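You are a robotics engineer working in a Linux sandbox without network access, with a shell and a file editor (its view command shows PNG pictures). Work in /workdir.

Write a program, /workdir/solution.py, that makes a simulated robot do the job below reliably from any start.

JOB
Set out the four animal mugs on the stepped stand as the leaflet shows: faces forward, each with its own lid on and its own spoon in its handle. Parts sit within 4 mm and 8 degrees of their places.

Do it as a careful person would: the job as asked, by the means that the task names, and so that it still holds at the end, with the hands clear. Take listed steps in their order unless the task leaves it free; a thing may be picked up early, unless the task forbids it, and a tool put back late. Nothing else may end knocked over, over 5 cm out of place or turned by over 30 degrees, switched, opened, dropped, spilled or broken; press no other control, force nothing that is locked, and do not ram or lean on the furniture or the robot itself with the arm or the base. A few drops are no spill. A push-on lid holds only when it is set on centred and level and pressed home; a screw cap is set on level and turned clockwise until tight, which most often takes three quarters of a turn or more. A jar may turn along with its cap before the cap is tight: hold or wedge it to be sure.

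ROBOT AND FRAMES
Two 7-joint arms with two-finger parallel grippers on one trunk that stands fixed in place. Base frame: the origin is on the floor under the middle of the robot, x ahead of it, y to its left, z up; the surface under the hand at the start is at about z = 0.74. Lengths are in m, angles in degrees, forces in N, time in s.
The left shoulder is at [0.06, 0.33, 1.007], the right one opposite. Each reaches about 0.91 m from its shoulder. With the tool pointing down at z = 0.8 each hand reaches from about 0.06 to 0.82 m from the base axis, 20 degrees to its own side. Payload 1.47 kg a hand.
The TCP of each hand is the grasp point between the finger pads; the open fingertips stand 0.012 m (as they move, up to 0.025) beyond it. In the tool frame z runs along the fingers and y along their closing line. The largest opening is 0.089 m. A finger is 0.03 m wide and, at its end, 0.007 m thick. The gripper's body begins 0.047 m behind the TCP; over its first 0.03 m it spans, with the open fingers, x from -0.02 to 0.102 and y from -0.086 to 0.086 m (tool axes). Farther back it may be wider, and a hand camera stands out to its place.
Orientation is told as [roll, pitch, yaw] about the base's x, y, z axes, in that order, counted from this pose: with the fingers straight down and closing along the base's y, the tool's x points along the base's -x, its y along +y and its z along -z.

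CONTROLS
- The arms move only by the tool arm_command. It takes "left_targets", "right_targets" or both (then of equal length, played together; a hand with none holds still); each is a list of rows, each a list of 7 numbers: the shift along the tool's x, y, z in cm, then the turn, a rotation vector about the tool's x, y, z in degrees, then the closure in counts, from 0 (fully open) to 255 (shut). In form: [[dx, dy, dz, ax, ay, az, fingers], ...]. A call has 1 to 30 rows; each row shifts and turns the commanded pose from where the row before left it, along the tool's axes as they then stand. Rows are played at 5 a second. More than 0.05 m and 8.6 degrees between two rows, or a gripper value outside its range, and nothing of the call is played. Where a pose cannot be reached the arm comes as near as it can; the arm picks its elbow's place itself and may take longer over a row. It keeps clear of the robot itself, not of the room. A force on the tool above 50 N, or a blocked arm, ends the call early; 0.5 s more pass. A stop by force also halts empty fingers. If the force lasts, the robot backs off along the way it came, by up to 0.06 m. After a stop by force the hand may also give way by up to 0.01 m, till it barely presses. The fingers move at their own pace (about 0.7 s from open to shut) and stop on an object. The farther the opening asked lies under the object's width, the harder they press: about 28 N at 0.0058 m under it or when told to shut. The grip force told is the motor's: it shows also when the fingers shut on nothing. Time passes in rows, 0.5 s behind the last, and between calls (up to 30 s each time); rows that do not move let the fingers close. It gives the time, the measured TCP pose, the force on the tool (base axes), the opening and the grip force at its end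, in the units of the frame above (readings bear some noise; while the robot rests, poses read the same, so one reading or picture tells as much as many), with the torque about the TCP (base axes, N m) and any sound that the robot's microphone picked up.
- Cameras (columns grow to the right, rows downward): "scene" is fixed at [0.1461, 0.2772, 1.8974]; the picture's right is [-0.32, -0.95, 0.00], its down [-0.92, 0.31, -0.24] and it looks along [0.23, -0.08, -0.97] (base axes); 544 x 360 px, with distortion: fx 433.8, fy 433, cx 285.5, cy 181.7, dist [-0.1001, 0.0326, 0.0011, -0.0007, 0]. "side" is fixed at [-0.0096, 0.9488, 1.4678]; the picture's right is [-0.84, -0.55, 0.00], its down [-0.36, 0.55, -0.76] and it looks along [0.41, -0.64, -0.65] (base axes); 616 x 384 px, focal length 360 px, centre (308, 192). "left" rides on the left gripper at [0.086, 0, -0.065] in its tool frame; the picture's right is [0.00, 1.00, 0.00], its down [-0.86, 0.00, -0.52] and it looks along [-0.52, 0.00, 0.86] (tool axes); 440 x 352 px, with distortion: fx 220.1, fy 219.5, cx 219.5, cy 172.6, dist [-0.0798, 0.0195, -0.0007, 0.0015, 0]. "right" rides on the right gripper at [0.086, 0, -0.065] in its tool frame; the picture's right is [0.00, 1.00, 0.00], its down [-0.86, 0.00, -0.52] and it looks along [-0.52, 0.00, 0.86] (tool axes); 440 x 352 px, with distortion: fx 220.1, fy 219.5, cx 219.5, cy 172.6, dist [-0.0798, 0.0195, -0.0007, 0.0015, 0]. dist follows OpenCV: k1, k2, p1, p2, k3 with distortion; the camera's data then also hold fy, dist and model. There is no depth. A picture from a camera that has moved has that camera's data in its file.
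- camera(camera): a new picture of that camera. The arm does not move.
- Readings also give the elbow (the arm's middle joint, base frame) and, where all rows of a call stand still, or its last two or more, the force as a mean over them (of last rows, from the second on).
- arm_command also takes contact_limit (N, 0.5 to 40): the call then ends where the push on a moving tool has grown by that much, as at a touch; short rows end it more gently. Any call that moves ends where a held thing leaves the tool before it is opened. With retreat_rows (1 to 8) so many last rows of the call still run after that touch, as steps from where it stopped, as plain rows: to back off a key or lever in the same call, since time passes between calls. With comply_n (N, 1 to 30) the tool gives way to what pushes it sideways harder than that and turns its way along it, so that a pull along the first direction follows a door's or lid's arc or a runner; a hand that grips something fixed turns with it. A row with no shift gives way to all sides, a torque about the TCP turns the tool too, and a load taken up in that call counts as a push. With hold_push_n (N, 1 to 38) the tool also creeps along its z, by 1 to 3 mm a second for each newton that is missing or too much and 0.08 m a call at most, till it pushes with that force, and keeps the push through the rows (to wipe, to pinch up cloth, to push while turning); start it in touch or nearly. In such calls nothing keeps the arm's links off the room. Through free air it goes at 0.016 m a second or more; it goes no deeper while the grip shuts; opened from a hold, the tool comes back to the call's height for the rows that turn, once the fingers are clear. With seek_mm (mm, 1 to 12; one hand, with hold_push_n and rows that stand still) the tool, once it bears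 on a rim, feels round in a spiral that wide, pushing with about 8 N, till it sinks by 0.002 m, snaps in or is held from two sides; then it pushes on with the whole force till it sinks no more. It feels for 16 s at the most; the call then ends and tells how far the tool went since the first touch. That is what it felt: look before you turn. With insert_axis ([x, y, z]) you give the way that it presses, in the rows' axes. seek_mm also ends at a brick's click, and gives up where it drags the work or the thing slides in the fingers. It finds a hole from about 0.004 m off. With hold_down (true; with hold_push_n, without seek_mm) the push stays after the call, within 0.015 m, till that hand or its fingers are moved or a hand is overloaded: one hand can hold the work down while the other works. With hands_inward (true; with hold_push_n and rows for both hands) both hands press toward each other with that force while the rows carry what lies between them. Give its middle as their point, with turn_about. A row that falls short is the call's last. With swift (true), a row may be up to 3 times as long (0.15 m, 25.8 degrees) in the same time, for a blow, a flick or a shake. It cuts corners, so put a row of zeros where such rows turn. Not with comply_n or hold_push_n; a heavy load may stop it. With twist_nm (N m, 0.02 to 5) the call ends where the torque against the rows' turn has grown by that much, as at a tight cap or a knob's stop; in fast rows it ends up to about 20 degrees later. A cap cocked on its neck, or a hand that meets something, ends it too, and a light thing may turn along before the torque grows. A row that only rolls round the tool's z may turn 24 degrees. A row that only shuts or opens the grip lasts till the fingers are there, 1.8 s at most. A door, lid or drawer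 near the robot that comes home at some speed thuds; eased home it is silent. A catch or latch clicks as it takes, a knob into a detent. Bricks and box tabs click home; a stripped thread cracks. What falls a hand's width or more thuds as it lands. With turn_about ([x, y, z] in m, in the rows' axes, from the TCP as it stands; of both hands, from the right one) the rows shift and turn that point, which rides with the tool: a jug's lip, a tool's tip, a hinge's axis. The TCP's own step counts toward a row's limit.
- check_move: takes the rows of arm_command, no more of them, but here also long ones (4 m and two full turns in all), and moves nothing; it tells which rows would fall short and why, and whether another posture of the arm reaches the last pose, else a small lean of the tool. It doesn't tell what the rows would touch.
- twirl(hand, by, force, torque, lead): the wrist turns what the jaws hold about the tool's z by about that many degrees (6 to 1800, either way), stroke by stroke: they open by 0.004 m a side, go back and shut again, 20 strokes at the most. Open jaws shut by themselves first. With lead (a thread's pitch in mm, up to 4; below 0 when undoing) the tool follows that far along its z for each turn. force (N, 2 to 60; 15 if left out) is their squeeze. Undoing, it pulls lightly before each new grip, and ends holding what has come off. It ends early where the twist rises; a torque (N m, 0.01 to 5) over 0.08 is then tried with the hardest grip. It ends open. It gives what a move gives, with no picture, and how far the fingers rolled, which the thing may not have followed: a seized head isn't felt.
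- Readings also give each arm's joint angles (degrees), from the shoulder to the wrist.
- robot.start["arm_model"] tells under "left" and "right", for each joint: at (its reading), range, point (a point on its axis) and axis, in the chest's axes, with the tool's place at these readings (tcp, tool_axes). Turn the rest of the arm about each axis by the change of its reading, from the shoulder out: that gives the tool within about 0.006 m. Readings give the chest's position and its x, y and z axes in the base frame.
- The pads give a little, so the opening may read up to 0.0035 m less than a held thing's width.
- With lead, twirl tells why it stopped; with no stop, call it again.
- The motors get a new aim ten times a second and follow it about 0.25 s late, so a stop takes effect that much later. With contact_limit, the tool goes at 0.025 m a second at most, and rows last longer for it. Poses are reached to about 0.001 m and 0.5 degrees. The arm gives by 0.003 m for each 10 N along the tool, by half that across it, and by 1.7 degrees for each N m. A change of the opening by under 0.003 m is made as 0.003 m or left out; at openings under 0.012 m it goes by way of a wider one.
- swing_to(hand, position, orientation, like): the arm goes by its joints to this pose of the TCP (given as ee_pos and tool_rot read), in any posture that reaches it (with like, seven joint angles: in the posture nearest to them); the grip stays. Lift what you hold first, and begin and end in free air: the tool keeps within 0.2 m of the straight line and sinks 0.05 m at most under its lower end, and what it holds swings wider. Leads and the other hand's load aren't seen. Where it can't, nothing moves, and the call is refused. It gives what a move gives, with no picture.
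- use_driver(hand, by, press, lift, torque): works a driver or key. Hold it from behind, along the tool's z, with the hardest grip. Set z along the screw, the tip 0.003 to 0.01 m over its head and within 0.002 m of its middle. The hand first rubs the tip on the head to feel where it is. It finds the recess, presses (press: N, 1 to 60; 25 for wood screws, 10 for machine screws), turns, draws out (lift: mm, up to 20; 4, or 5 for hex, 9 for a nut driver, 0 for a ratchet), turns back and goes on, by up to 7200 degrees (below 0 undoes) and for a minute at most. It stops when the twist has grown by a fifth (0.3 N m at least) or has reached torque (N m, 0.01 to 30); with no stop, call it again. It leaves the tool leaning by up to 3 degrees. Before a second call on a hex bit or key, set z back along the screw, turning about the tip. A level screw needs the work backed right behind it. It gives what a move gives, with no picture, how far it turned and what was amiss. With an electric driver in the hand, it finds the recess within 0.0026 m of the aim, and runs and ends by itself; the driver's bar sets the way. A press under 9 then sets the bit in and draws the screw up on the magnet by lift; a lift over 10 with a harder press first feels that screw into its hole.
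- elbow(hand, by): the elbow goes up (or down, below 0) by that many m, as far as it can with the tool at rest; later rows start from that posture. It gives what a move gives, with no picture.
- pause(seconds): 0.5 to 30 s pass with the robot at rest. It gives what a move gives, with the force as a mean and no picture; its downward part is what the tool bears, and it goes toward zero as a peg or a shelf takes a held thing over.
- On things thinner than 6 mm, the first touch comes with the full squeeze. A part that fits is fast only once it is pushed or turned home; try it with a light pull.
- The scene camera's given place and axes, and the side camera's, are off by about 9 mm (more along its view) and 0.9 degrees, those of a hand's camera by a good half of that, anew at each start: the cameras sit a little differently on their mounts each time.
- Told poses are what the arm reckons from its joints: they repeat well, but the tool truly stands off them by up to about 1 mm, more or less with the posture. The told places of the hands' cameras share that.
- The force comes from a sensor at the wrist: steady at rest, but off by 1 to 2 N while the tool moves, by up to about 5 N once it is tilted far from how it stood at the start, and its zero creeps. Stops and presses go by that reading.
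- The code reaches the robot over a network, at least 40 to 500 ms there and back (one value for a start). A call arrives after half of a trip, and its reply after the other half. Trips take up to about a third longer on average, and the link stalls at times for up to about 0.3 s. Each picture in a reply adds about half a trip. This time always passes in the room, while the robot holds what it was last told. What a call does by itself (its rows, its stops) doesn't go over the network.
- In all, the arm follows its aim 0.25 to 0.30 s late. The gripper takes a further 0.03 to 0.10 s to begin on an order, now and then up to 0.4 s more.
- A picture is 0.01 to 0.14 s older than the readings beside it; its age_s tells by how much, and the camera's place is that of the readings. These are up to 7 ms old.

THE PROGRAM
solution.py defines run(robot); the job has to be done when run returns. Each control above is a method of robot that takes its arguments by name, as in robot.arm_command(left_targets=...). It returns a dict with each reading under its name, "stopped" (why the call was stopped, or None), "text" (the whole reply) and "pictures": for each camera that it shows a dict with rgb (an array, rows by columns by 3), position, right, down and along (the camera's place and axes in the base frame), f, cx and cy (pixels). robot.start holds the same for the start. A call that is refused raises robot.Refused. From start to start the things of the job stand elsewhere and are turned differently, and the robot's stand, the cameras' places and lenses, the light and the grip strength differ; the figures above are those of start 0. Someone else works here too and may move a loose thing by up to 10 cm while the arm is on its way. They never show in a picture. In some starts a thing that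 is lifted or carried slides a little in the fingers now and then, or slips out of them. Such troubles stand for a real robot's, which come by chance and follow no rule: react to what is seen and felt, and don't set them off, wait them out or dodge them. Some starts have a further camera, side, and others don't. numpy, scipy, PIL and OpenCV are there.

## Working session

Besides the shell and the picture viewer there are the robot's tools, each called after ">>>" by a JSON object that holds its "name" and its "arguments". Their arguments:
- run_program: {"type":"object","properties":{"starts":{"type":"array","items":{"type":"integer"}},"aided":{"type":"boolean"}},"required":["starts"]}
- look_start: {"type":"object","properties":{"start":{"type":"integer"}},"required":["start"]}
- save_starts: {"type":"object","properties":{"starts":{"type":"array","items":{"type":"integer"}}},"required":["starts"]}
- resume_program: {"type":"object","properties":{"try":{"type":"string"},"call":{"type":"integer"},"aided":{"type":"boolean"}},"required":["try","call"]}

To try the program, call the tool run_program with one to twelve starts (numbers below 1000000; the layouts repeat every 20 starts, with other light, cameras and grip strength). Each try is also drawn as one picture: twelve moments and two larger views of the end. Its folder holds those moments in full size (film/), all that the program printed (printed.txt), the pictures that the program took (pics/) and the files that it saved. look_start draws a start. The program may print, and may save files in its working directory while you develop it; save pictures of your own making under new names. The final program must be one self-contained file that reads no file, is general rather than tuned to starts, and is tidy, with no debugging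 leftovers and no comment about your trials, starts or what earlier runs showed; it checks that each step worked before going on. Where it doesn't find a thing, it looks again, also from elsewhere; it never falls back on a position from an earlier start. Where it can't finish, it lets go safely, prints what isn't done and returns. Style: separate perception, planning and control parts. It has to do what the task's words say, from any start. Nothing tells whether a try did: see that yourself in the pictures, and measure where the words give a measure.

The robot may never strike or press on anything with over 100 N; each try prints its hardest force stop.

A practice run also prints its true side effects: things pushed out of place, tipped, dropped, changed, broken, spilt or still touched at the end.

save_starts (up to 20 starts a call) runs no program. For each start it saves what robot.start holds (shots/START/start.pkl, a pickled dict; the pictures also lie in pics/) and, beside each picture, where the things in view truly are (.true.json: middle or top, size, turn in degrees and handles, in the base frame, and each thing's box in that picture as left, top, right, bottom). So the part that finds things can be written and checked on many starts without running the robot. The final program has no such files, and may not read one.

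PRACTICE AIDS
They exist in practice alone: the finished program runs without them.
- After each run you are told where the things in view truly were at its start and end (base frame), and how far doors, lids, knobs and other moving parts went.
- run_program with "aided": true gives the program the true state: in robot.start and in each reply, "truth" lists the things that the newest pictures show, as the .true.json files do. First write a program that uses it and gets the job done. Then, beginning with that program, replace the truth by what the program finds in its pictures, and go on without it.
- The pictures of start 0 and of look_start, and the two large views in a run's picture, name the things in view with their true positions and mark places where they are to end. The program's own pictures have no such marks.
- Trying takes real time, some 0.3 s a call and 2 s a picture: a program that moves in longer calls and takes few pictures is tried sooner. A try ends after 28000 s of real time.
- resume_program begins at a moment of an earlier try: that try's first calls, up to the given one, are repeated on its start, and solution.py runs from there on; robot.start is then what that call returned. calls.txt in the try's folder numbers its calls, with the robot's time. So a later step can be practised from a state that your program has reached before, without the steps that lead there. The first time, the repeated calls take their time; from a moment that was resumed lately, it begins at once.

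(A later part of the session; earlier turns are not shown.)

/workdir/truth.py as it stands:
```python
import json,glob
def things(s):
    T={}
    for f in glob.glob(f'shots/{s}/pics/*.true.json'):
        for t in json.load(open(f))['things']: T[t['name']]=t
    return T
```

```bash
cd /workdir; ls runs/004_start0 runs/004_start0/pics; head -c 2500 runs/004_start0/printed.txt; head -8 runs/004_start0/calls.txt; cat > sheet.py <<'E'
import cv2,numpy as np
def sheet(ims,out,cols=3,scale=1.0):
    ims=[cv2.resize(i,None,fx=scale,fy=scale,interpolation=cv2.INTER_CUBIC) for i in ims]
    H=max(i.shape[0] for i in ims);W=max(i.shape[1] for i in ims)
    rows=(len(ims)+cols-1)//cols
    o=np.zeros((rows*H,cols*W,3),np.uint8)
    for k,i in enumerate(ims): o[k//cols*H:k//cols*H+i.shape[0],k%cols*W:k%cols*W+i.shape[1]]=i
    cv2.imwrite(out,o)
E
python3 -c "
import pickle; from sheet import *
L=pickle.load(open('runs/004_start0/log.pkl','rb'))
im=[np.ascontiguousarray(l[2]['pictures'][l[1]]['rgb'][::-1,::-1,::-1]) for l in L]
print([l[0] for l in L])
sheet(im[1:4]+im[4:5],'v/a.png',2,2); sheet(im[5:7],'v/b.png',2,2); sheet(im[7:11],'v/c.png',2,2); sheet(im[11:15],'v/d.png',2,2); sheet(im[15:],'v/e.png',2,2)
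"
```

```text
runs/004_start0:
calls.txt
film
film.png
log.pkl
pics
printed.txt
solution.py

runs/004_start0/pics:
000_left.json
000_left.png
000_right.json
000_right.png
000_scene.json
000_scene.png
000_side.json
000_side.png
002_left.json
002_left.png
005_left.json
005_left.png
008_left.json
008_left.png
010_left.json
010_left.png
012_left.json
012_left.png
015_left.json
015_left.png
017_left.json
017_left.png
021_left.json
021_left.png
023_left.json
023_left.png
026_left.json
026_left.png
028_left.json
028_left.png
033_right.json
033_right.png
038_right.json
038_right.png
043_right.json
043_right.png
048_right.json
048_right.png
051_right.json
051_right.png
054_right.json
054_right.png
move left [0.42 0.25 1.08] [0. 0. 0.] err [-0.3 -0.3 -0.3] 0.14 t 0.8 None [] 0.4 [35.1, -22.6, -18.1, 119.4, -6.8, 82.3, -160.7]
{'stopped': None, 'text': 'left hand would fall short: row 10, 11, 12, 13, 14 (row 10: joint 7 at its end (1 is at the shoulder); short by 0.037 m and 0.0 degrees; no clear posture reaches the last pose from here)', 'left hand would fall short': 'row 10, 11, 12, 13, 14 (row 10: joint 7 at its end (1 is at the shoulder); short by 0.037 m and 0.0 degrees; no clear posture reaches the last pose from here)', 'truth': [{'name': 'stepped mug stand', 'centre': [0.39, 0.209, 0.773], 'size': [0.3, 0.23, 0.066], 'yaw': -89.0, 'tilt': 0, 'foot_top_z': [0.74, 0.806]}, {'name': 'bunny mug', 'centre': [0.286, 0.487, 0.776], 'size': [0.11, 0.073, 0.072], 'yaw': -118.0, 'tilt': 0, 'foot_top_z': [0.74, 0.812], 'handles': [[0.264, 0.446, 0.782]]}, {'name': 'bunny lid', 'centre': [0.303, -0.253, 0.762], 'size': [0.078, 0.078, 0.044], 'yaw': 124.0, 'tilt': 0, 'foot_top_z': [0.74, 0.784]}, {'name': 'pink china spoon', 'centre': [0.489, -0.064, 0.803], 'size': [0.023, 0.008, 0.11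], 'yaw': -90.0, 'tilt': 2, 'foot_top_z': [0.748, 0.859]}, {'name': 'frog mug', 'centre': [0.587, 0.589, 0.776], 'size': [0.11, 0.073, 0.072], 'yaw': 134.0, 'tilt': 0, 'foot_top_z': [0.74, 0.812], 'handles': [[0.554, 0.623, 0.782]]}, {'name': 'frog lid', 'centre': [0.262, -0.033, 0.758], 'size': [0.078, 0.078, 0.037], 'yaw': -83.0, 'tilt': 0, 'foot_top_z': [0.74, 0.777]}, {'name': 'green china spoon', 'centre': [0.489, -0.168, 0.803], 'size': [0.023, 0.008, 0.11], 'yaw': -90.0, 'tilt': 2, 'foot_top_z': [0.748, 0.859]}, {'name': 'fox mug', 'centre': [0.445, 0.481, 0.776], 'size': [0.11, 0.073, 0.072], 'yaw': -123.0, 'tilt': 0, 'foot_top_z': [0.74, 0.812], 'handles': [[0.419, 0.442, 0.782]]}, {'name': 'fox lid', 'centre': [0.387, -0.134, 0.758], 'size': [0.078, 0.078, 0.037], 'yaw': -82.0, 'tilt': 0, 'foot_top_z': [0.74, 0.777]}, {'name': 'orange china spoon', 'centre': [0.489, -0.116, 0.803], 'size': [0.023, 0.008, 0.11], 'yaw': -90.0, 'tilt': 2, 'foot_top_z': [0.748, 0.859]}, {'name': 'koala mug', 'centre': [0.333, 0.696, 0.776], 'size': [0.11, 0.073, 0.072], 'yaw': -18.0, 'tilt': 0, 'foot_top_z': [0.74, 0.812], 'handles': [[0.378, 0.682, 0.782]]}, {'name': 'koala lid', 'centre': [0.655, -0.025, 0.758], 'size': [0.08, 0.078, 0.037], 'yaw': -176.0, 'tilt': 0, 'foot_top_z': [0.74, 0.777]}, {'name': 'grey china spoon', 'centre': [0.489, -0.012, 0.803], 'size': [0.023, 0.008, 0.11 0.8 s arm_command
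2 0.9 s camera
3 1.0 s check_move
4 4.5 s arm_command
5 4.5 s camera
6 6.5 s arm_command
7 6.6 s camera
8 8.0 s arm_command
['a', 'leaf-0.12_0.07', 'leaf0_0.07', 'leaf0.13_0.07', 'leaf0.13_-0.05', 'leaf0_-0.05', 'leaf-0.12_-0.05', 'foxmug', 'bunnymug', 'koalamug', 'frogmug', 'foxlid', 'bunnylid', 'froglid', 'koalalid', 'spoons', 'spoons2']
```

View /workdir/v/a.png

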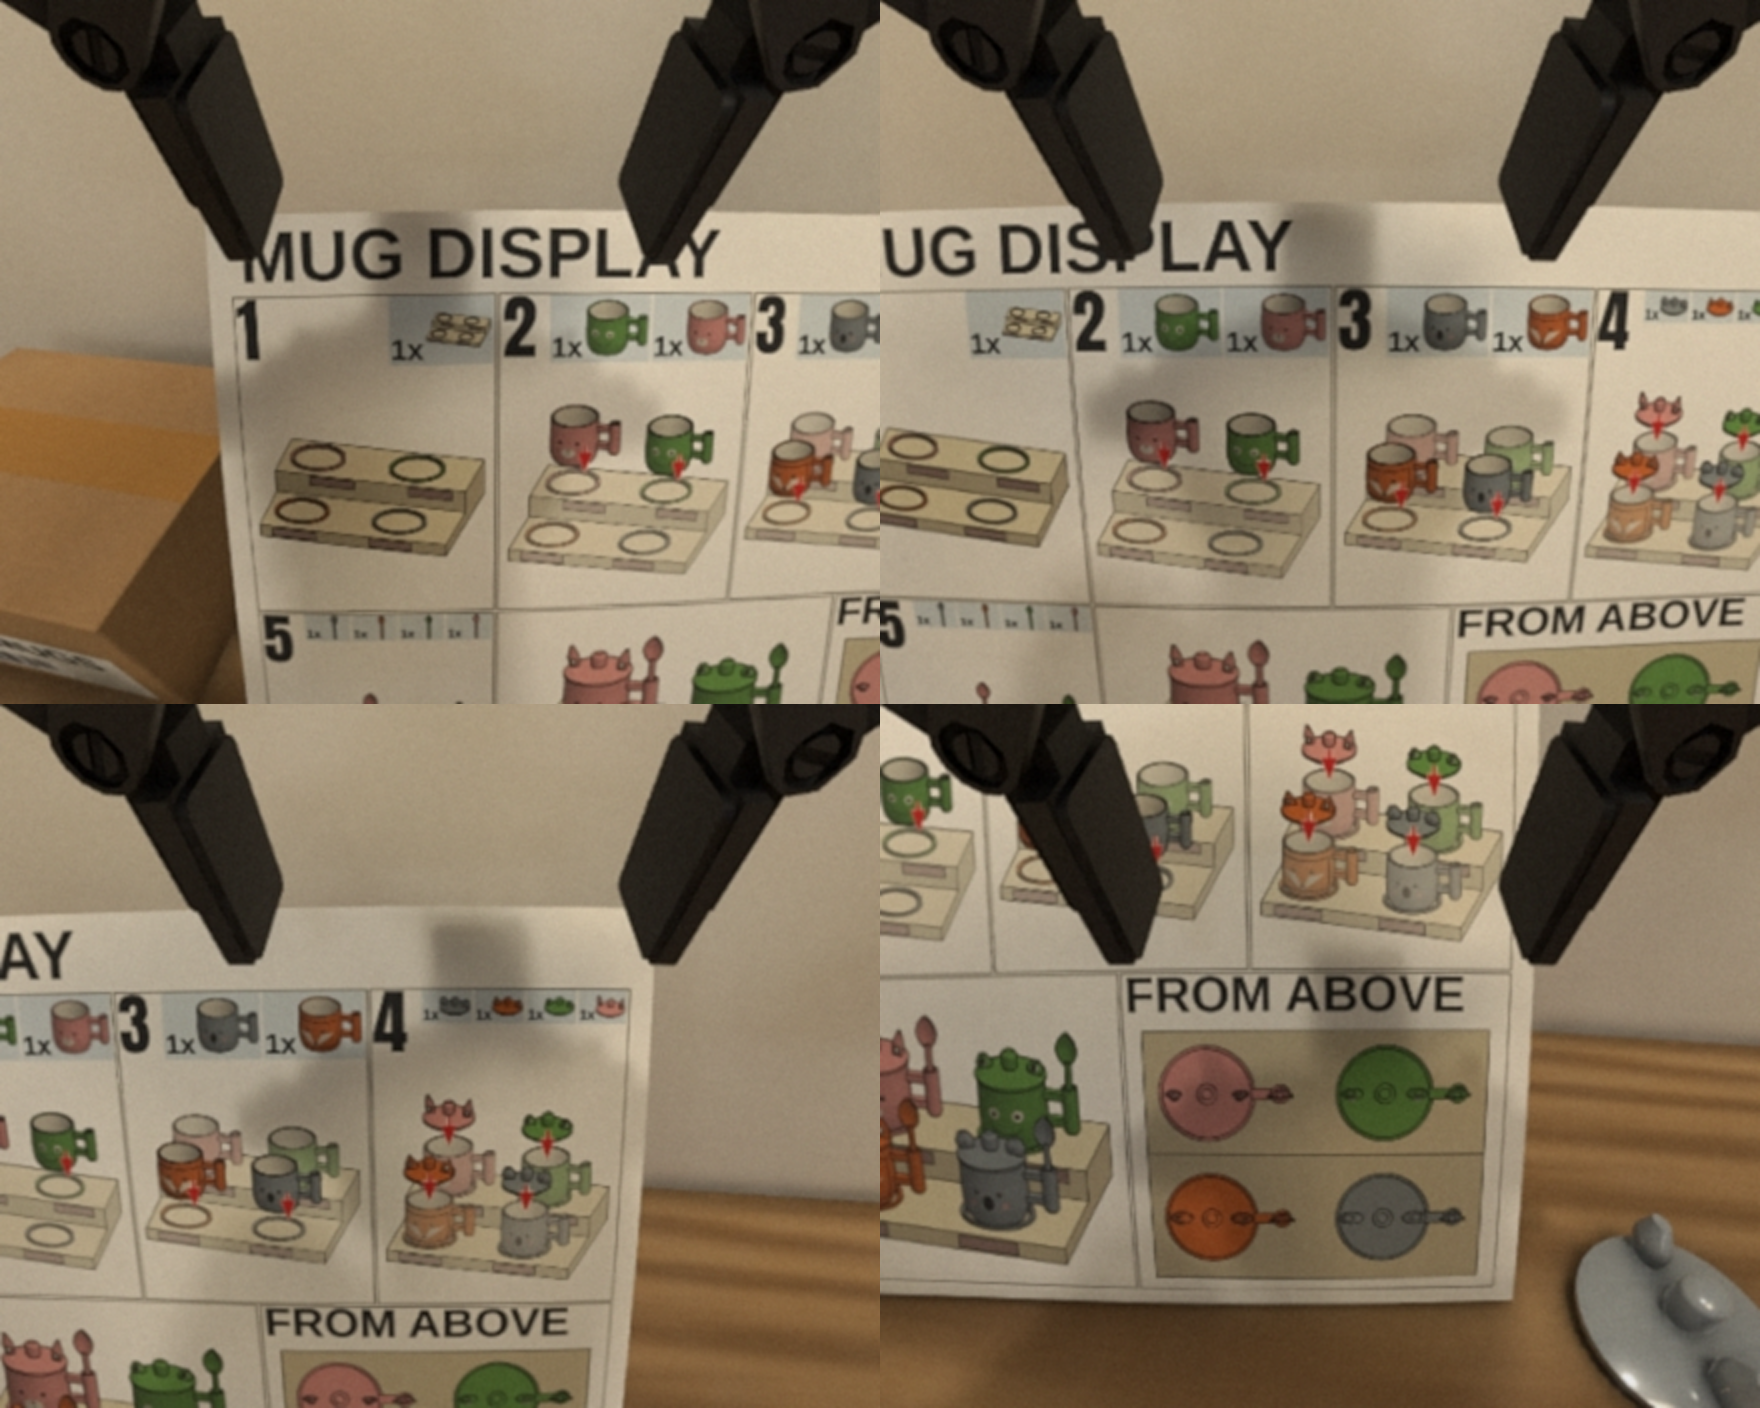

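View /workdir/v/b.png

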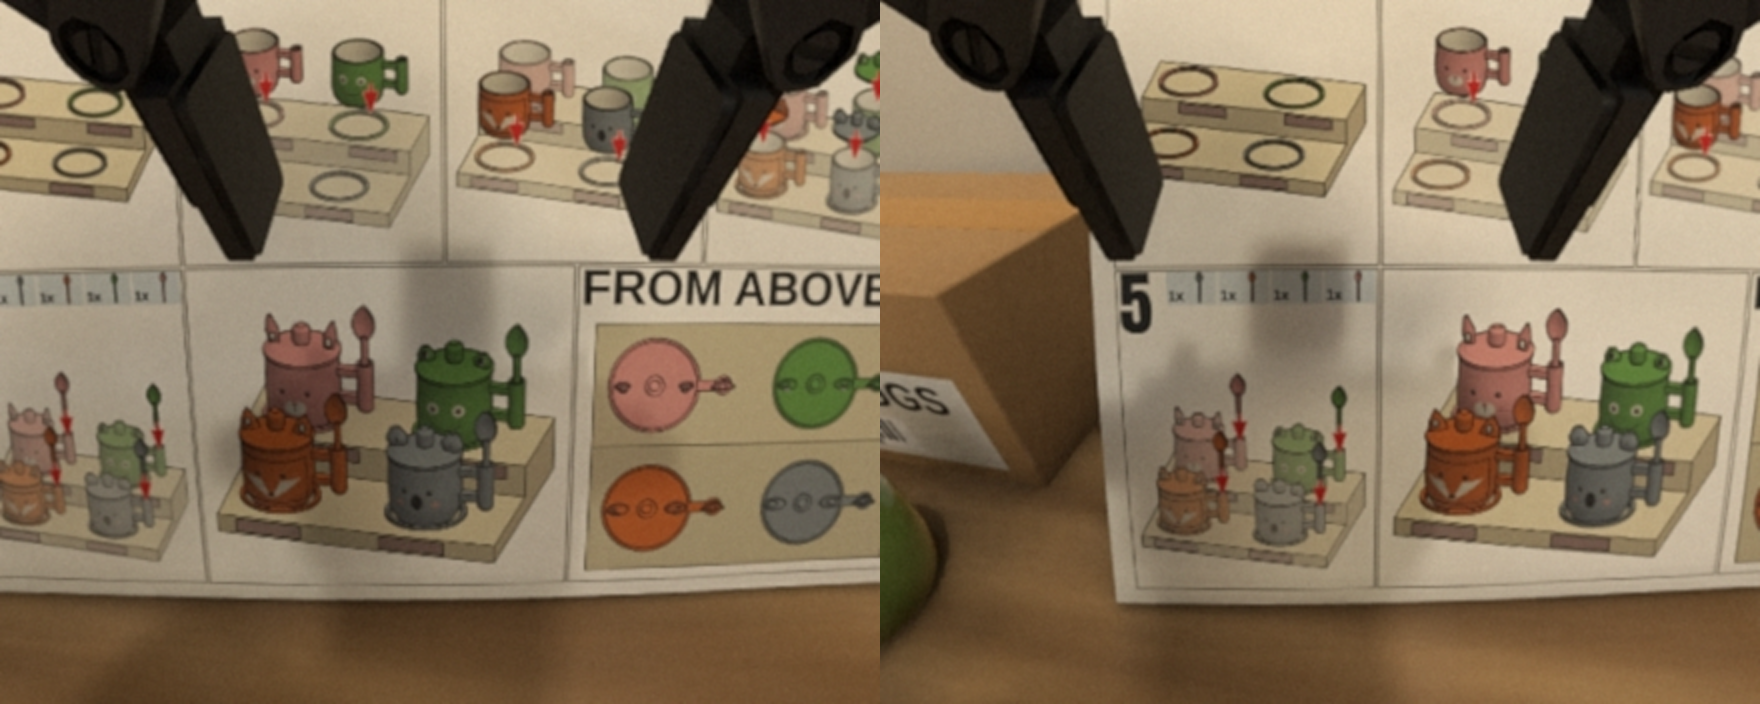

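View /workdir/v/c.png

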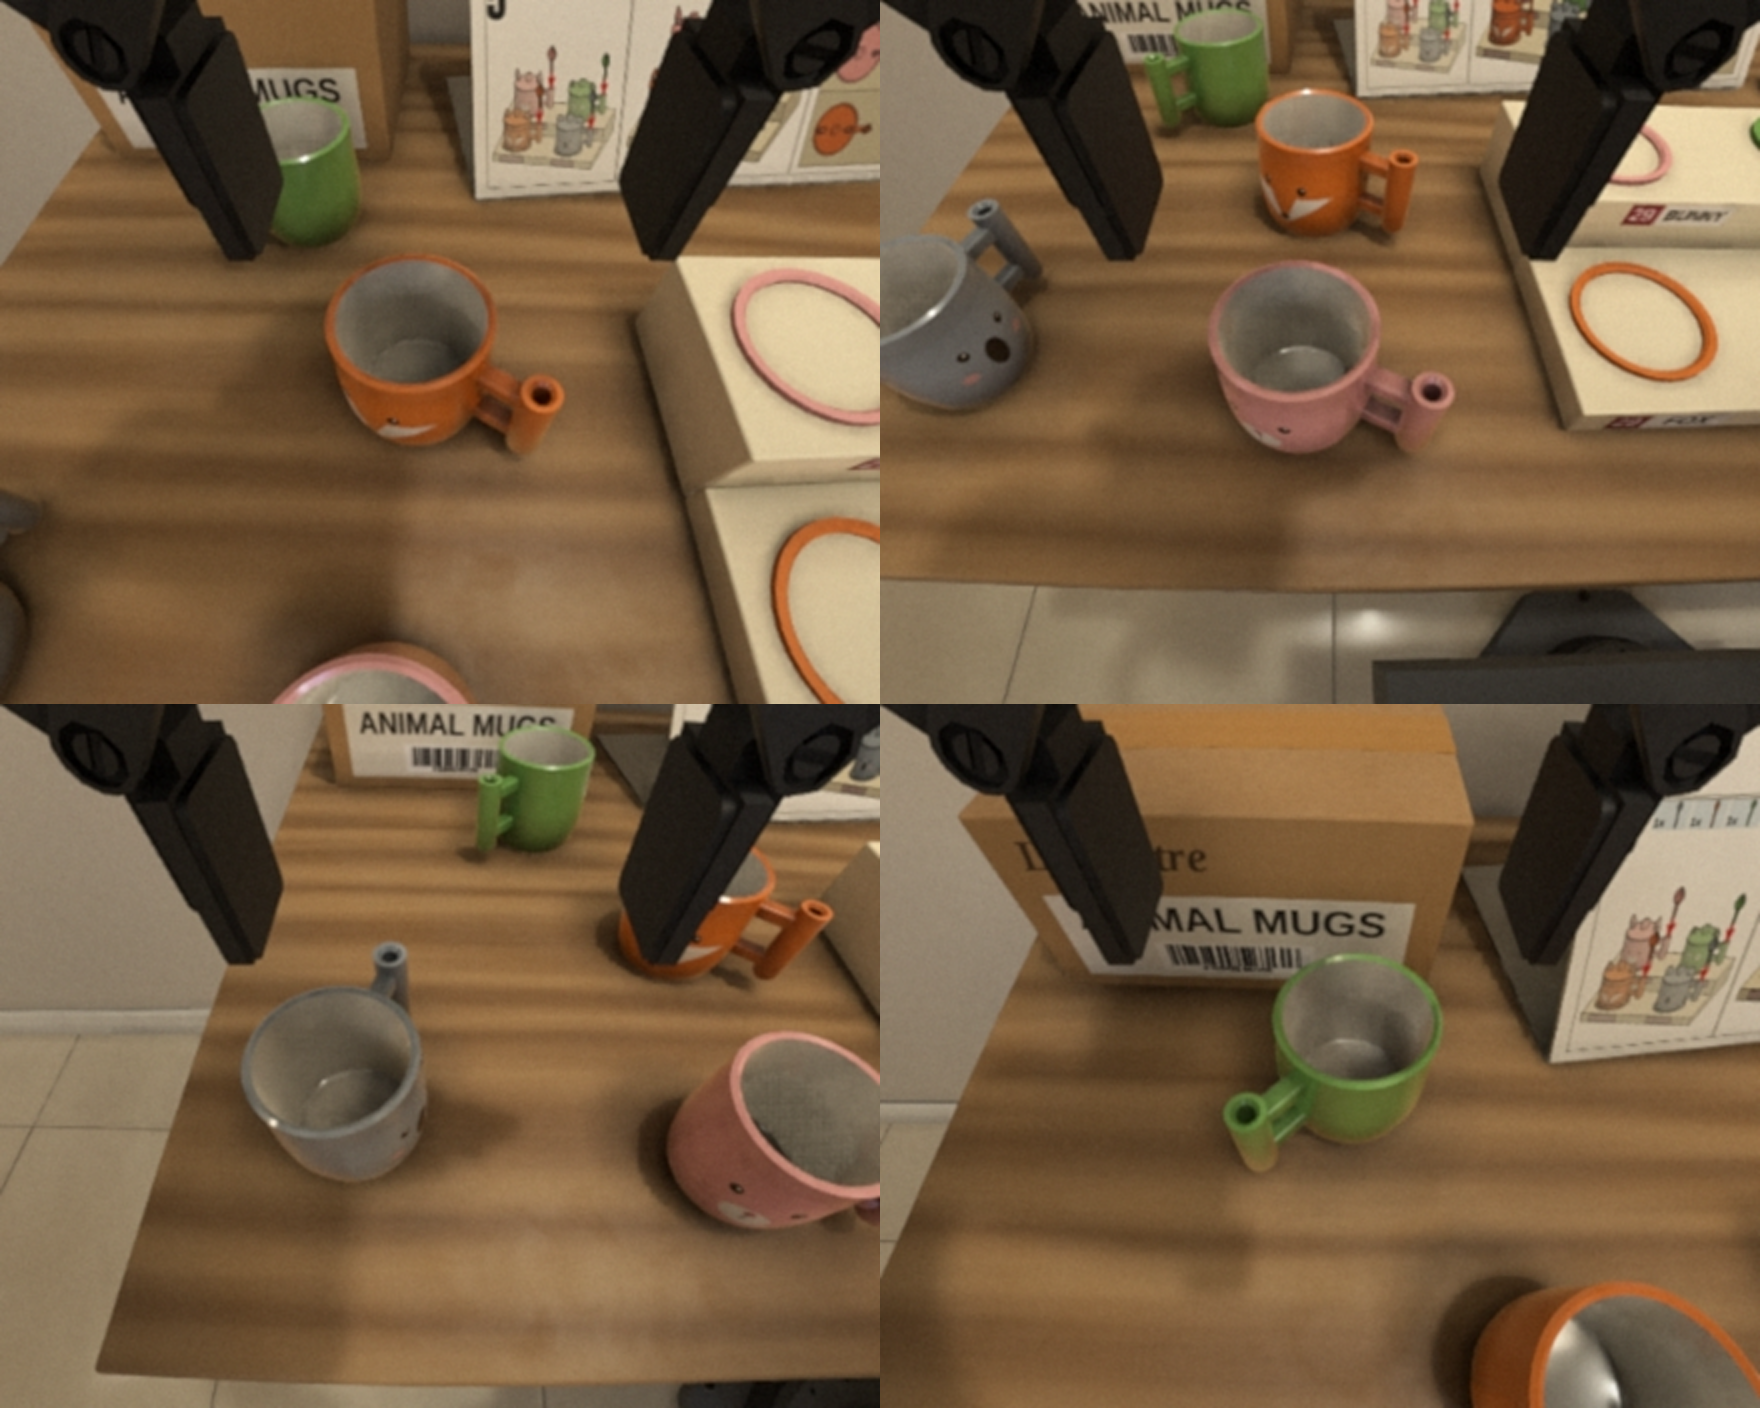

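View /workdir/v/d.png

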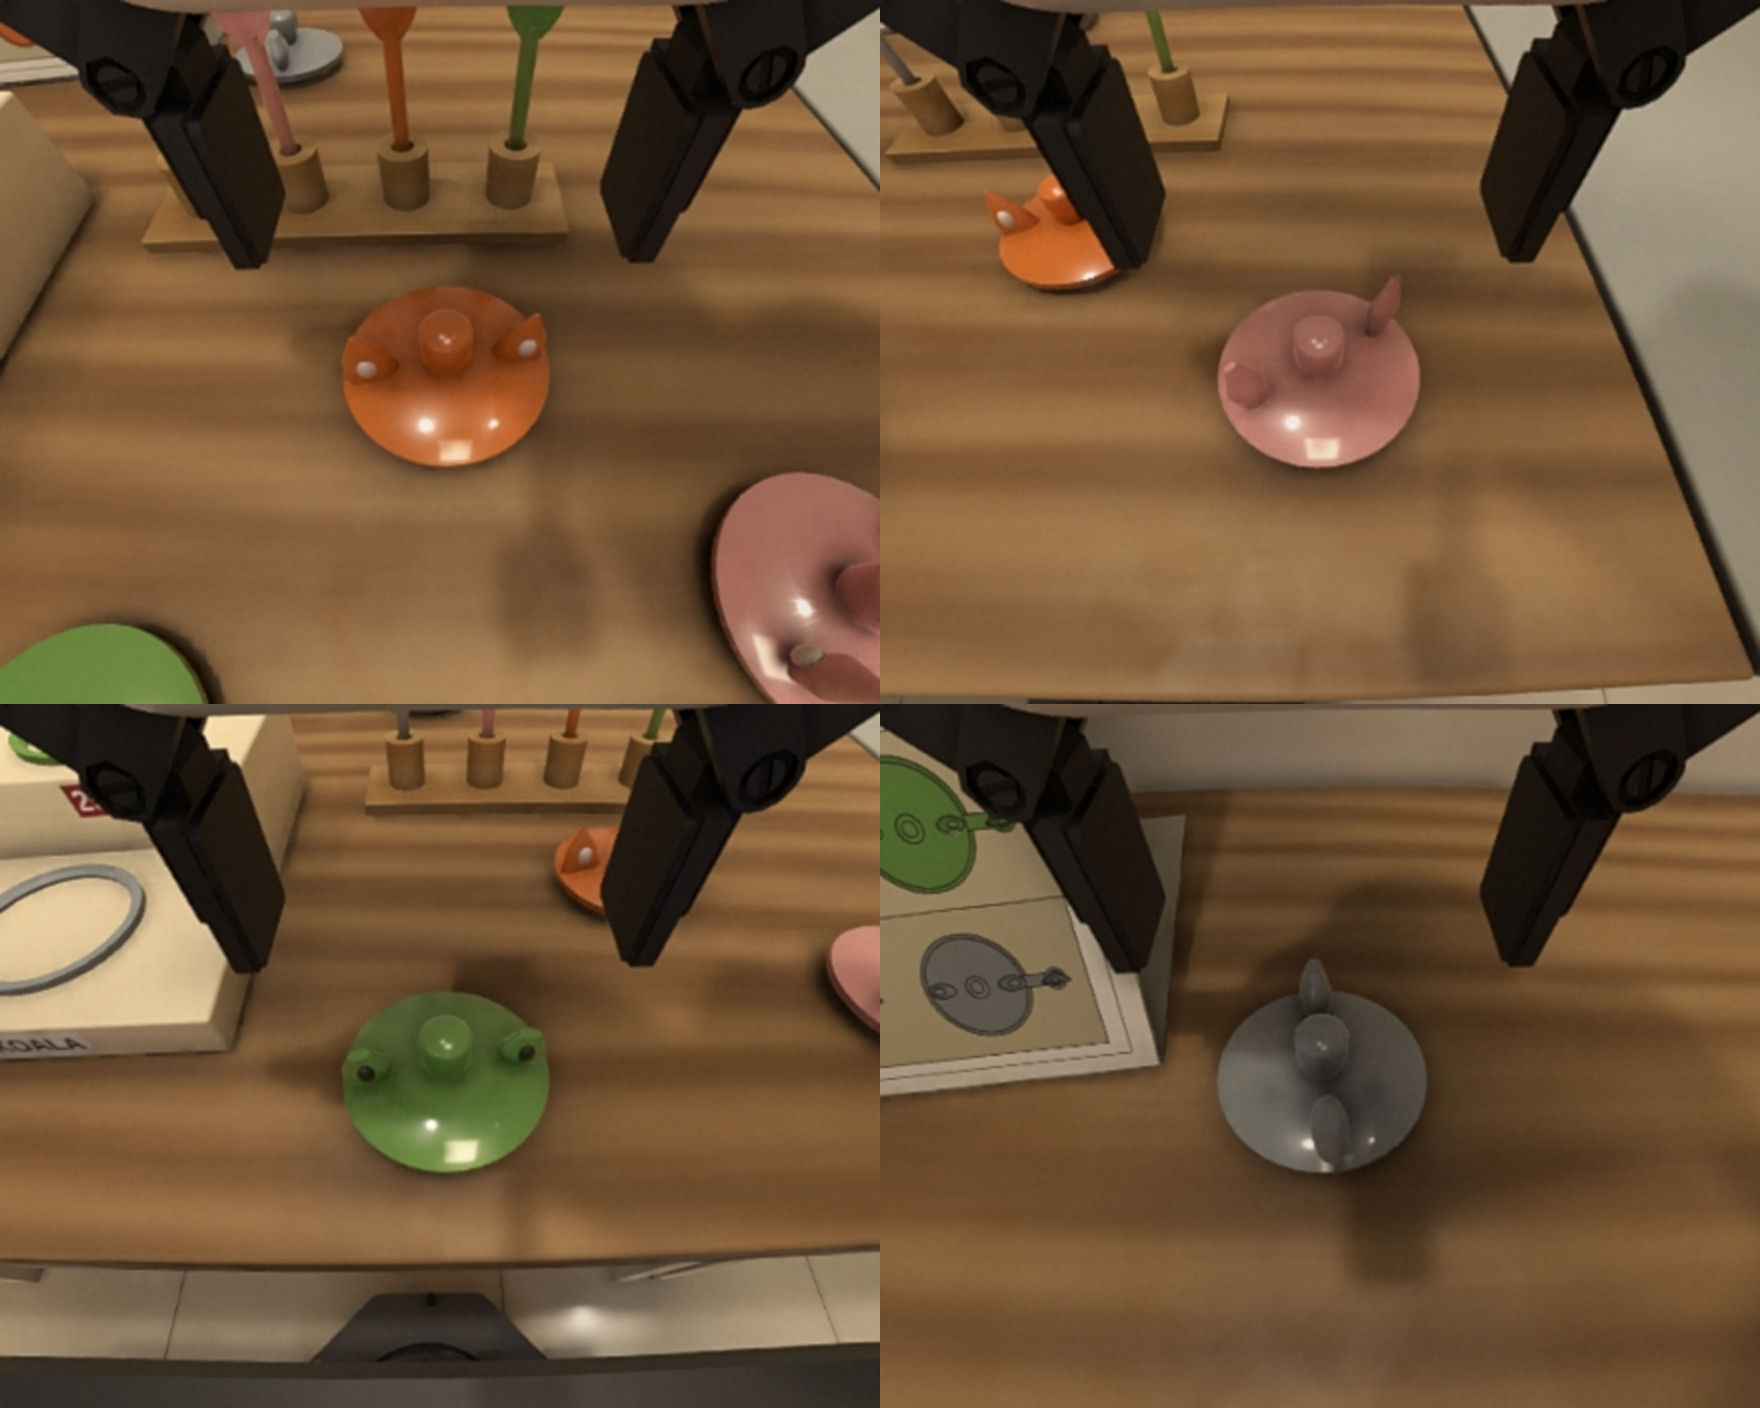

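View /workdir/v/e.png

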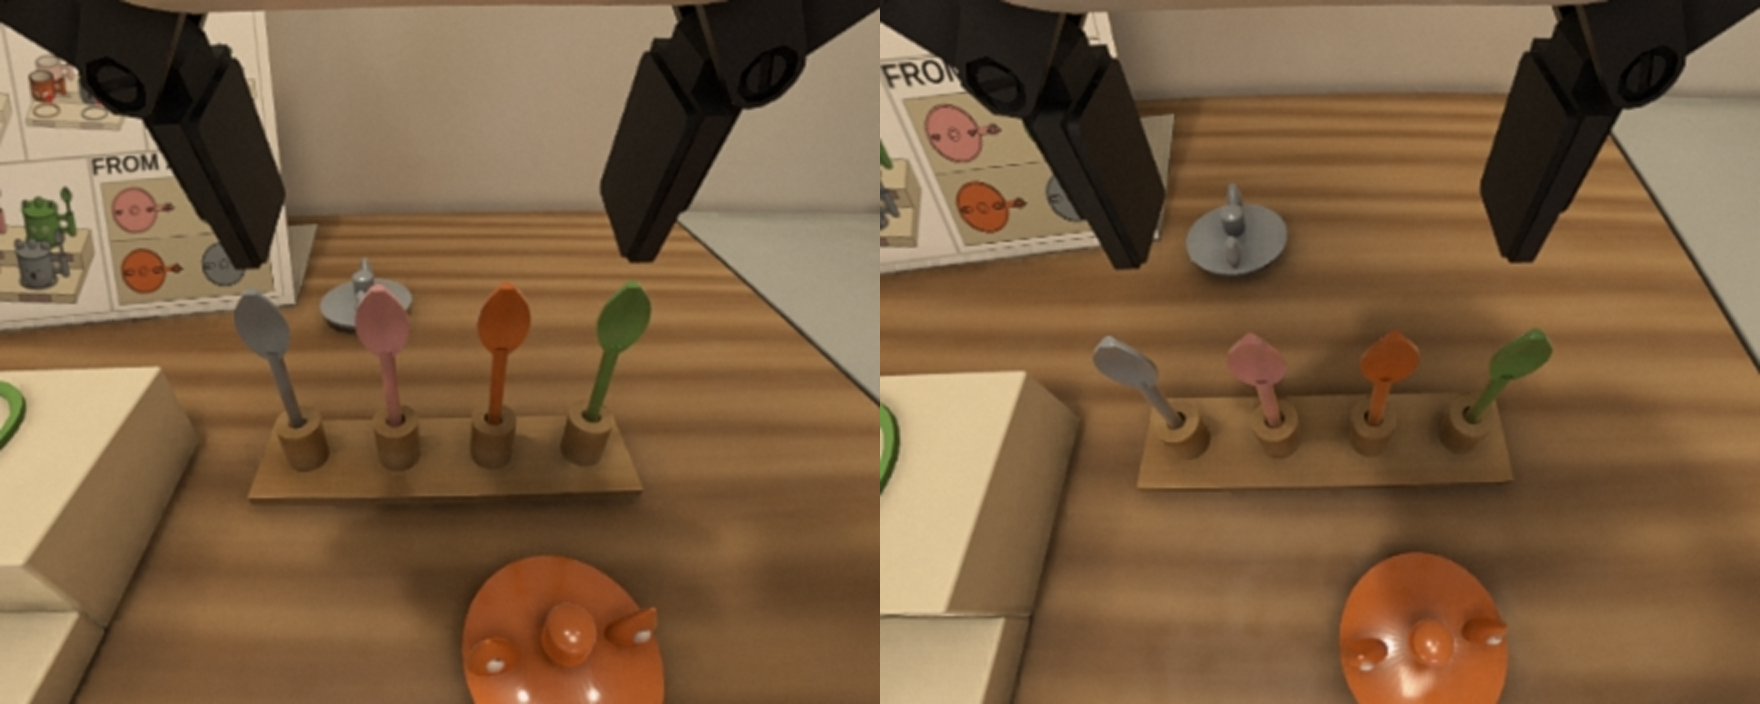

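>>> {"name": "save_starts", "arguments": {"starts": [20,21,25,30,50,70,1010,1005,123456,999999]}}

```text
shots/20: start.pkl, pics/000_scene.true.json, pics/000_right.true.json, pics/000_left.true.json, pics/000_side.true.json
shots/21: start.pkl, pics/000_scene.true.json, pics/000_right.true.json, pics/000_left.true.json, pics/000_side.true.json
shots/25: start.pkl, pics/000_scene.true.json, pics/000_right.true.json, pics/000_left.true.json, pics/000_side.true.json
shots/30: start.pkl, pics/000_scene.true.json, pics/000_right.true.json, pics/000_left.true.json, pics/000_side.true.json
shots/50: start.pkl, pics/000_scene.true.json, pics/000_right.true.json, pics/000_left.true.json, pics/000_side.true.json
shots/70: start.pkl, pics/000_scene.true.json, pics/000_right.true.json, pics/000_left.true.json, pics/000_side.true.json
shots/1010: start.pkl, pics/000_scene.true.json, pics/000_right.true.json, pics/000_left.true.json, pics/000_side.true.json
shots/1005: start.pkl, pics/000_scene.true.json, pics/000_right.true.json, pics/000_left.true.json, pics/000_side.true.json
shots/123456: start.pkl, pics/000_scene.true.json, pics/000_right.true.json, pics/000_left.true.json, pics/000_side.true.json
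shots/999999: start.pkl, pics/000_scene.true.json, pics/000_right.true.json, pics/000_left.true.json, pics/000_side.true.json
```

```bash
cd /workdir; python3 -c "
from truth import *
import pickle,numpy as np
for s in [0,20,1,21,5,25,1005,10,30,50,70,1010,16,123456,19,999999]:
    T=things(s); d=pickle.load(open(f'shots/{s}/start.pkl','rb'))
    f=lambda n: ('%5.3f,%5.3f,%4d'%(*T[n]['centre'][:2],T[n]['yaw'])) if n in T else '      -         '
    print('%2d'%s,'st',f('stepped mug stand'),'lf',f('mug display leaflet'),'bl',f('spoon block'),'z',T['spoon block']['foot_top_z'][0], f('frog mug'), d['left_ee_pos'],d['pictures']['left']['f'],d['pictures']['left']['cx'],d['pictures']['right']['dist'], 'side' in d['pictures'])
"
cat > kin.py <<'E'
import numpy as np
from scipy.spatial.transform import Rotation as Rot
class Kin:
    def __init__(s,m,origin):
        s.at=np.radians(m['at']); s.lim=np.radians(m['range']); s.pt=np.array(m['point'])+origin
        s.ax=np.array(m['axis']); s.ax/=np.linalg.norm(s.ax,axis=1)[:,None]
        s.tcp=np.array(m['tcp'])+origin; s.R=Rot.from_matrix(np.array(m['tool_axes']).T).as_matrix()
    def fk(s,q):
        q=np.atleast_2d(q); n=len(q); R=np.tile(np.eye(3),(n,1,1)); t=np.zeros((n,3)); P=[];A=[]
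        for j in range(7):
            P.append(R@s.pt[j]+t); A.append(R@s.ax[j])
            Rj=Rot.from_rotvec((q[:,j]-s.at[j])[:,None]*s.ax[j]).as_matrix()
            t=t+(R@(s.pt[j]-Rj@s.pt[j])[...,None])[...,0]; R=R@Rj
        return R@s.tcp+t,R@s.R,np.stack(P,1),np.stack(A,1)
    def ik(s,p,R,q,it=60):
        q=np.array(np.atleast_2d(q),float)
        for _ in range(it):
            t,Q,P,A=s.fk(q)
            e=np.concatenate([p-t,0.3*Rot.from_matrix(R@Q.transpose(0,2,1)).as_rotvec()],1)
            J=np.concatenate([np.cross(A,t[:,None]-P),0.3*A],2).transpose(0,2,1); J[:,:,2]=0
            dq=(J.transpose(0,2,1)@np.linalg.solve(J@J.transpose(0,2,1)+1e-4*np.eye(6),e[...,None]))[...,0]
            q+=dq*np.minimum(1,0.4/np.abs(dq).max(1))[:,None]
        return q,np.linalg.norm(e,axis=1)
E
python3 -c "
from kin import *
import pickle
np.set_printoptions(precision=4,suppress=True,linewidth=150)
for s in [0,8]:
  d=pickle.load(open(f'shots/{s}/start.pkl','rb'))
  for h in ['left','right']:
    K=Kin(d['arm_model'][h],np.array([0,0,1.007]))
    t,R,P,A=K.fk(np.zeros(7)); print(h,t,R[0].ravel()); print(np.c_[P[0],A[0]])
"
```

```text
 0 st 0.390,0.209, -89 lf 0.734,0.259, -84 bl 0.490,-0.090, -90 z 0.74 0.587,0.589, 134 [0.4082, 0.2182, 1.0931] 220.1 219.5 [-0.0798  0.0195 -0.0007  0.0015  0.    ] True
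20 st 0.390,0.209, -89 lf 0.734,0.259, -84 bl 0.490,-0.090, -90 z 0.74 0.587,0.589, 134 [0.4075, 0.2193, 1.0977] 220.1 219.5 [-0.0798  0.0195 -0.0007  0.0015  0.    ] True
 1 st 0.403,0.190,   4 lf 0.737,0.110, -90 bl 0.488,-0.066, -93 z 0.74 0.511,0.625,-161 [0.4099, 0.2144, 1.064] 220.1 219.5 [-0.0798  0.0195 -0.0007  0.0015  0.    ] True
21 st 0.403,0.190,   4 lf 0.737,0.110, -90 bl 0.488,-0.066, -93 z 0.74 0.511,0.625,-161 [0.4627, 0.2031, 1.0292] 220.1 219.5 [-0.0798  0.0195 -0.0007  0.0015  0.    ] True
 5 st 0.526,0.309,-174 lf       -          bl 0.545,0.041, -90 z 0.74 0.523,0.761, 151 [0.4034, 0.2808, 1.0707] 220.1 219.5 [-0.0798  0.0195 -0.0007  0.0015  0.    ] True
25 st 0.526,0.309,-174 lf 0.842,0.335, -81 bl 0.545,0.040, -90 z 0.74 0.523,0.761, 151 [0.4773, 0.3669, 1.0096] 220.1 219.5 [-0.0798  0.0195 -0.0007  0.0015  0.    ] True
1005 st 0.526,0.309,-174 lf       -          bl 0.545,0.040, -90 z 0.74 0.523,0.761, 151 [0.3554, 0.2975, 1.1034] 220.1 219.5 [-0.0798  0.0195 -0.0007  0.0015  0.    ] True
10 st 0.558,0.202, -92 lf       -          bl 0.730,-0.111, -74 z 0.74 0.791,0.542,  55 [0.4164, 0.2024, 1.0901] 220.1 219.5 [-0.0798  0.0195 -0.0007  0.0015  0.    ] True
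30 st 0.558,0.202, -92 lf       -          bl 0.730,-0.111, -74 z 0.74 0.791,0.542,  55 [0.4312, 0.1676, 1.0577] 220.1 219.5 [-0.0798  0.0195 -0.0007  0.0015  0.    ] True
50 st 0.558,0.202, -92 lf       -          bl 0.730,-0.111, -74 z 0.74 0.791,0.542,  55 [0.433, 0.1625, 1.0221] 220.1 219.5 [-0.0798  0.0195 -0.0007  0.0015  0.    ] True
70 st 0.558,0.202, -92 lf       -          bl 0.730,-0.111, -74 z 0.74 0.791,0.542,  55 [0.4334, 0.1628, 1.0216] 220.1 219.5 [-0.0798  0.0195 -0.0007  0.0015  0.    ] True
1010 st 0.558,0.202, -92 lf       -          bl 0.730,-0.111, -74 z 0.74 0.791,0.542,  55 [0.4332, 0.1636, 0.9998] 220.1 219.5 [-0.0798  0.0195 -0.0007  0.0015  0.    ] True
16 st 0.401,0.299, -80 lf 0.813,0.194, -90 bl 0.606,0.073,-100 z 0.74 0.515,0.735,  31 [0.4116, 0.2701, 1.0454] 220.1 219.5 [-0.0798  0.0195 -0.0007  0.0015  0.    ] True
123456 st 0.401,0.299, -80 lf       -          bl 0.606,0.073,-100 z 0.74 0.515,0.735,  31 [0.4078, 0.3443, 1.024] 220.1 219.5 [-0.0798  0.0195 -0.0007  0.0015  0.    ] True
19 st 0.397,0.163, -89 lf 0.740,-0.026, -89 bl 0.561,-0.048, -89 z 0.74 0.464,0.603, -50 [0.4029, 0.2293, 1.0491] 220.1 219.5 [-0.0798  0.0195 -0.0007  0.0015  0.    ] True
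999999 st 0.397,0.163, -89 lf 0.740,-0.026, -89 bl 0.561,-0.048, -89 z 0.74 0.464,0.603, -50 [0.3634, 0.1475, 1.1012] 220.1 219.5 [-0.0798  0.0195 -0.0007  0.0015  0.    ] True
left [[-0.0409  0.33    1.8893]] [-1.     -0.0001 -0.0001  0.0001 -1.      0.     -0.0001  0.      1.    ]
[[ 0.06    0.33    1.007   0.      0.     -1.    ]
 [ 0.06    0.33    1.007  -0.      1.      0.    ]
 [ 0.06    0.33    1.3     0.0001  0.0001 -1.    ]
 [ 0.1125  0.33    1.3    -0.      1.      0.    ]
 [ 0.0351  0.33    1.6426  0.      0.     -1.    ]
 [ 0.0351  0.33    1.6426  0.      1.     -0.    ]
 [-0.0409  0.33    1.7395  0.0001 -0.     -1.    ]]
right [[-0.0408 -0.33    1.8893]] [-1.      0.      0.     -0.     -1.      0.0001  0.      0.0001  1.    ]
[[ 0.06   -0.33    1.007   0.      0.      1.    ]
 [ 0.06   -0.33    1.007   0.0001  1.      0.    ]
 [ 0.0601 -0.33    1.3     0.      0.      1.    ]
 [ 0.1125 -0.3301  1.3     0.0001  1.      0.    ]
 [ 0.0351 -0.3301  1.6426  0.     -0.0001  1.    ]
 [ 0.0351 -0.3301  1.6426  0.0001  1.     -0.    ]
 [-0.0408 -0.33    1.7395  0.      0.0001  1.    ]]
left [[-0.041   0.33    1.8892]] [-1.     -0.      0.0001  0.     -1.      0.      0.0001  0.      1.    ]
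[[ 0.06    0.33    1.007   0.      0.     -1.    ]
 [ 0.06    0.33    1.007  -0.      1.      0.    ]
 [ 0.06    0.33    1.3     0.      0.     -1.    ]
 [ 0.1125  0.33    1.3     0.      1.      0.0001]
 [ 0.0351  0.33    1.6425 -0.0001  0.0001 -1.    ]
 [ 0.0351  0.33    1.6425  0.0001  1.      0.0001]
 [-0.0409  0.33    1.7394 -0.0001 -0.     -1.    ]]
right [[-0.041  -0.3301  1.8893]] [-1.     -0.      0.0001  0.     -1.     -0.0001  0.0001 -0.0001  1.    ]
[[ 0.06   -0.33    1.007   0.      0.      1.    ]
 [ 0.06   -0.33    1.007  -0.0001  1.      0.    ]
 [ 0.06   -0.33    1.3     0.     -0.      1.    ]
 [ 0.1125 -0.33    1.3    -0.      1.      0.0001]
 [ 0.035  -0.33    1.6425  0.0001 -0.      1.    ]
 [ 0.035  -0.33    1.6425 -0.      1.      0.0001]
 [-0.041  -0.3301  1.7395  0.0001 -0.0001  1.    ]]
```

```bash
cd /workdir; cat > explore_base.py <<'E'
import numpy as np, pickle, time, math
from scipy.spatial.transform import Rotation as Rot
E
cat kin.py >> explore_base.py; cat >> explore_base.py <<'E'
R0=np.diag([-1.,1.,-1.])
def rpy(r,p,y): return Rot.from_euler('xyz',[r,p,y],degrees=True).as_matrix()@R0
def torpy(R): return Rot.from_matrix(R@R0).as_euler('xyz',degrees=True)
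CAM=np.array([0.086,0,-0.065]); ALONG=np.array([-0.516,0,0.8566])
def wrap(a): return (a+np.pi)%(2*np.pi)-np.pi
class X:
    def __init__(s,robot):
        s.r=robot; s.last=robot.start; s.g={'left':0,'right':0}; s.log=[]
        s.K={h:Kin(robot.start['arm_model'][h],np.array([0,0,1.007])) for h in s.g}
    def pose(s,h): return np.array(s.last[h+'_ee_pos']),rpy(*s.last[h+'_tool_rot'])
    def rows(s,h,p,R,g=None,step=0.045,astep=8.0):
        p0,Ra=s.pose(h); g=s.g[h] if g is None else g
        rv=Rot.from_matrix(Ra.T@R).as_rotvec()
        n=max(1,int(math.ceil(max(np.linalg.norm(np.array(p)-p0)/step,np.degrees(np.linalg.norm(rv))/astep))))
        out=[];Rc=Ra
        for i in range(n):
            out.append([*(Rc.T@(np.array(p)-p0)/n*100),*np.degrees(rv/n),g]); Rc=Rc@Rot.from_rotvec(rv/n).as_matrix()
        return [[float(v) for v in r] for r in out]
    def rep(s,w,h,p,R,t):
        q,Q=s.pose(h)
        print(w,h[0],np.round(p,3),np.round(torpy(R)),'err',np.round((q-p)*1000,1),round(np.degrees(np.linalg.norm(Rot.from_matrix(Q.T@R).as_rotvec())),2),'t',s.last['t'],s.last['stopped'],round(time.time()-t,1),np.round(s.last[h+'_joint angles']).astype(int),'F',s.last[h+'_wrist_force'],'w',s.last[h+'_grip_width'],s.last[h+'_grasp_force'])
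    def move(s,h,p,R,g=None,step=0.045,astep=8.0,still=0,**k):
        rows=s.rows(h,p,R,g,step,astep)
        if g is not None: s.g[h]=g
        rows+=[[0,0,0,0,0,0,s.g[h]]]*still
        t=time.time()
        for i in range(0,len(rows),30):
            s.last=s.r.arm_command(**{h+'_targets':rows[i:i+30]},**k)
        s.rep('move',h,p,R,t)
        return s.last
    def grip(s,h,g):
        s.g[h]=g; s.last=s.r.arm_command(**{h+'_targets':[[0,0,0,0,0,0,g]]}); print('grip',g,s.last[h+'_grip_width'],s.last[h+'_grasp_force'],s.last[h+'_wrist_force'],s.last[h+'_ee_pos'],s.last['t'])
    def ik(s,h,p,R):
        K=s.K[h]; sg=np.sign(K.ax[0][2]); d=np.array(p)-K.pt[0]; az=np.arctan2(d[1],d[0])
        yaw=np.radians(torpy(R)[2])
        q0=np.array([sg*az,0.2,0,2.0,0,1.0,sg*wrap(np.pi-(yaw-az))])
        q,e=K.ik(np.array(p),R,q0); q=q[0]; q[6]=wrap(q[6]); return np.degrees(q),e[0]
    def swing(s,h,p,R):
        q,e=s.ik(h,p,R); t=time.time()
        print('   like',np.round(q).astype(int),round(e,4))
        try: s.last=s.r.swing_to(hand=h,position=[float(v) for v in p],orientation=[float(v) for v in torpy(R)],like=[float(v) for v in q])
        except s.r.Refused as ex: print('REFUSED',ex); return False
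        s.rep('swing',h,p,R,t); return True
    def snap(s,h,tag):
        t=time.time()
        r=s.r.camera(camera=h)
        s.log.append((tag,h,dict(r),dict(s.last))); return r
    def view(s,h,target,R,d,tag):
        p=np.array(target)-R@(CAM+ALONG*d)
        if s.swing(h,p,R):
            s.last=s.r.pause(seconds=0.5); s.rep('pause',h,p,R,time.time()); s.snap(h,tag)
    def save(s): pickle.dump((s.r.start,s.log),open('log.pkl','wb'))
E
cat explore_base.py > solution.py; cat >> solution.py <<'E'
def run(robot):
    x=X(robot)
    T={t['name']:t for t in robot.start['truth']}
    c=np.array(T['stepped mug stand']['centre'])
    x.swing('right',[0.3,-0.45,1.05],rpy(0,0,-60))
    for k,(r,p,y,d) in enumerate([(0,0,20,0.3),(0,15,90,0.28),(0,30,180,0.3),(0,0,180,0.32),(0,10,270,0.28),(0,25,300,0.25),(0,30,45,0.25)]):
        x.view('left',c,rpy(r,p,y),d,f'stand{k}')
    for m in ['fox','koala']:
        c=np.array(T[m+' mug']['centre'])
        for y in [90,180,270]:
            x.view('left',c+[0,0,0.03],rpy(0,0,y),0.19,m+f'mug{y}')
    x.swing('left',[0.3,0.55,1.05],rpy(0,0,60))
    c=np.array(T['stepped mug stand']['centre'])
    for k,(r,p,y,d) in enumerate([(0,0,20,0.3),(0,15,90,0.28),(0,30,180,0.3),(0,10,270,0.28)]):
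        x.view('right',c+[0,-0.04,0],rpy(r,p,y),d,f'stand{k}')
    x.save()
E
```

```text
(no output)
```

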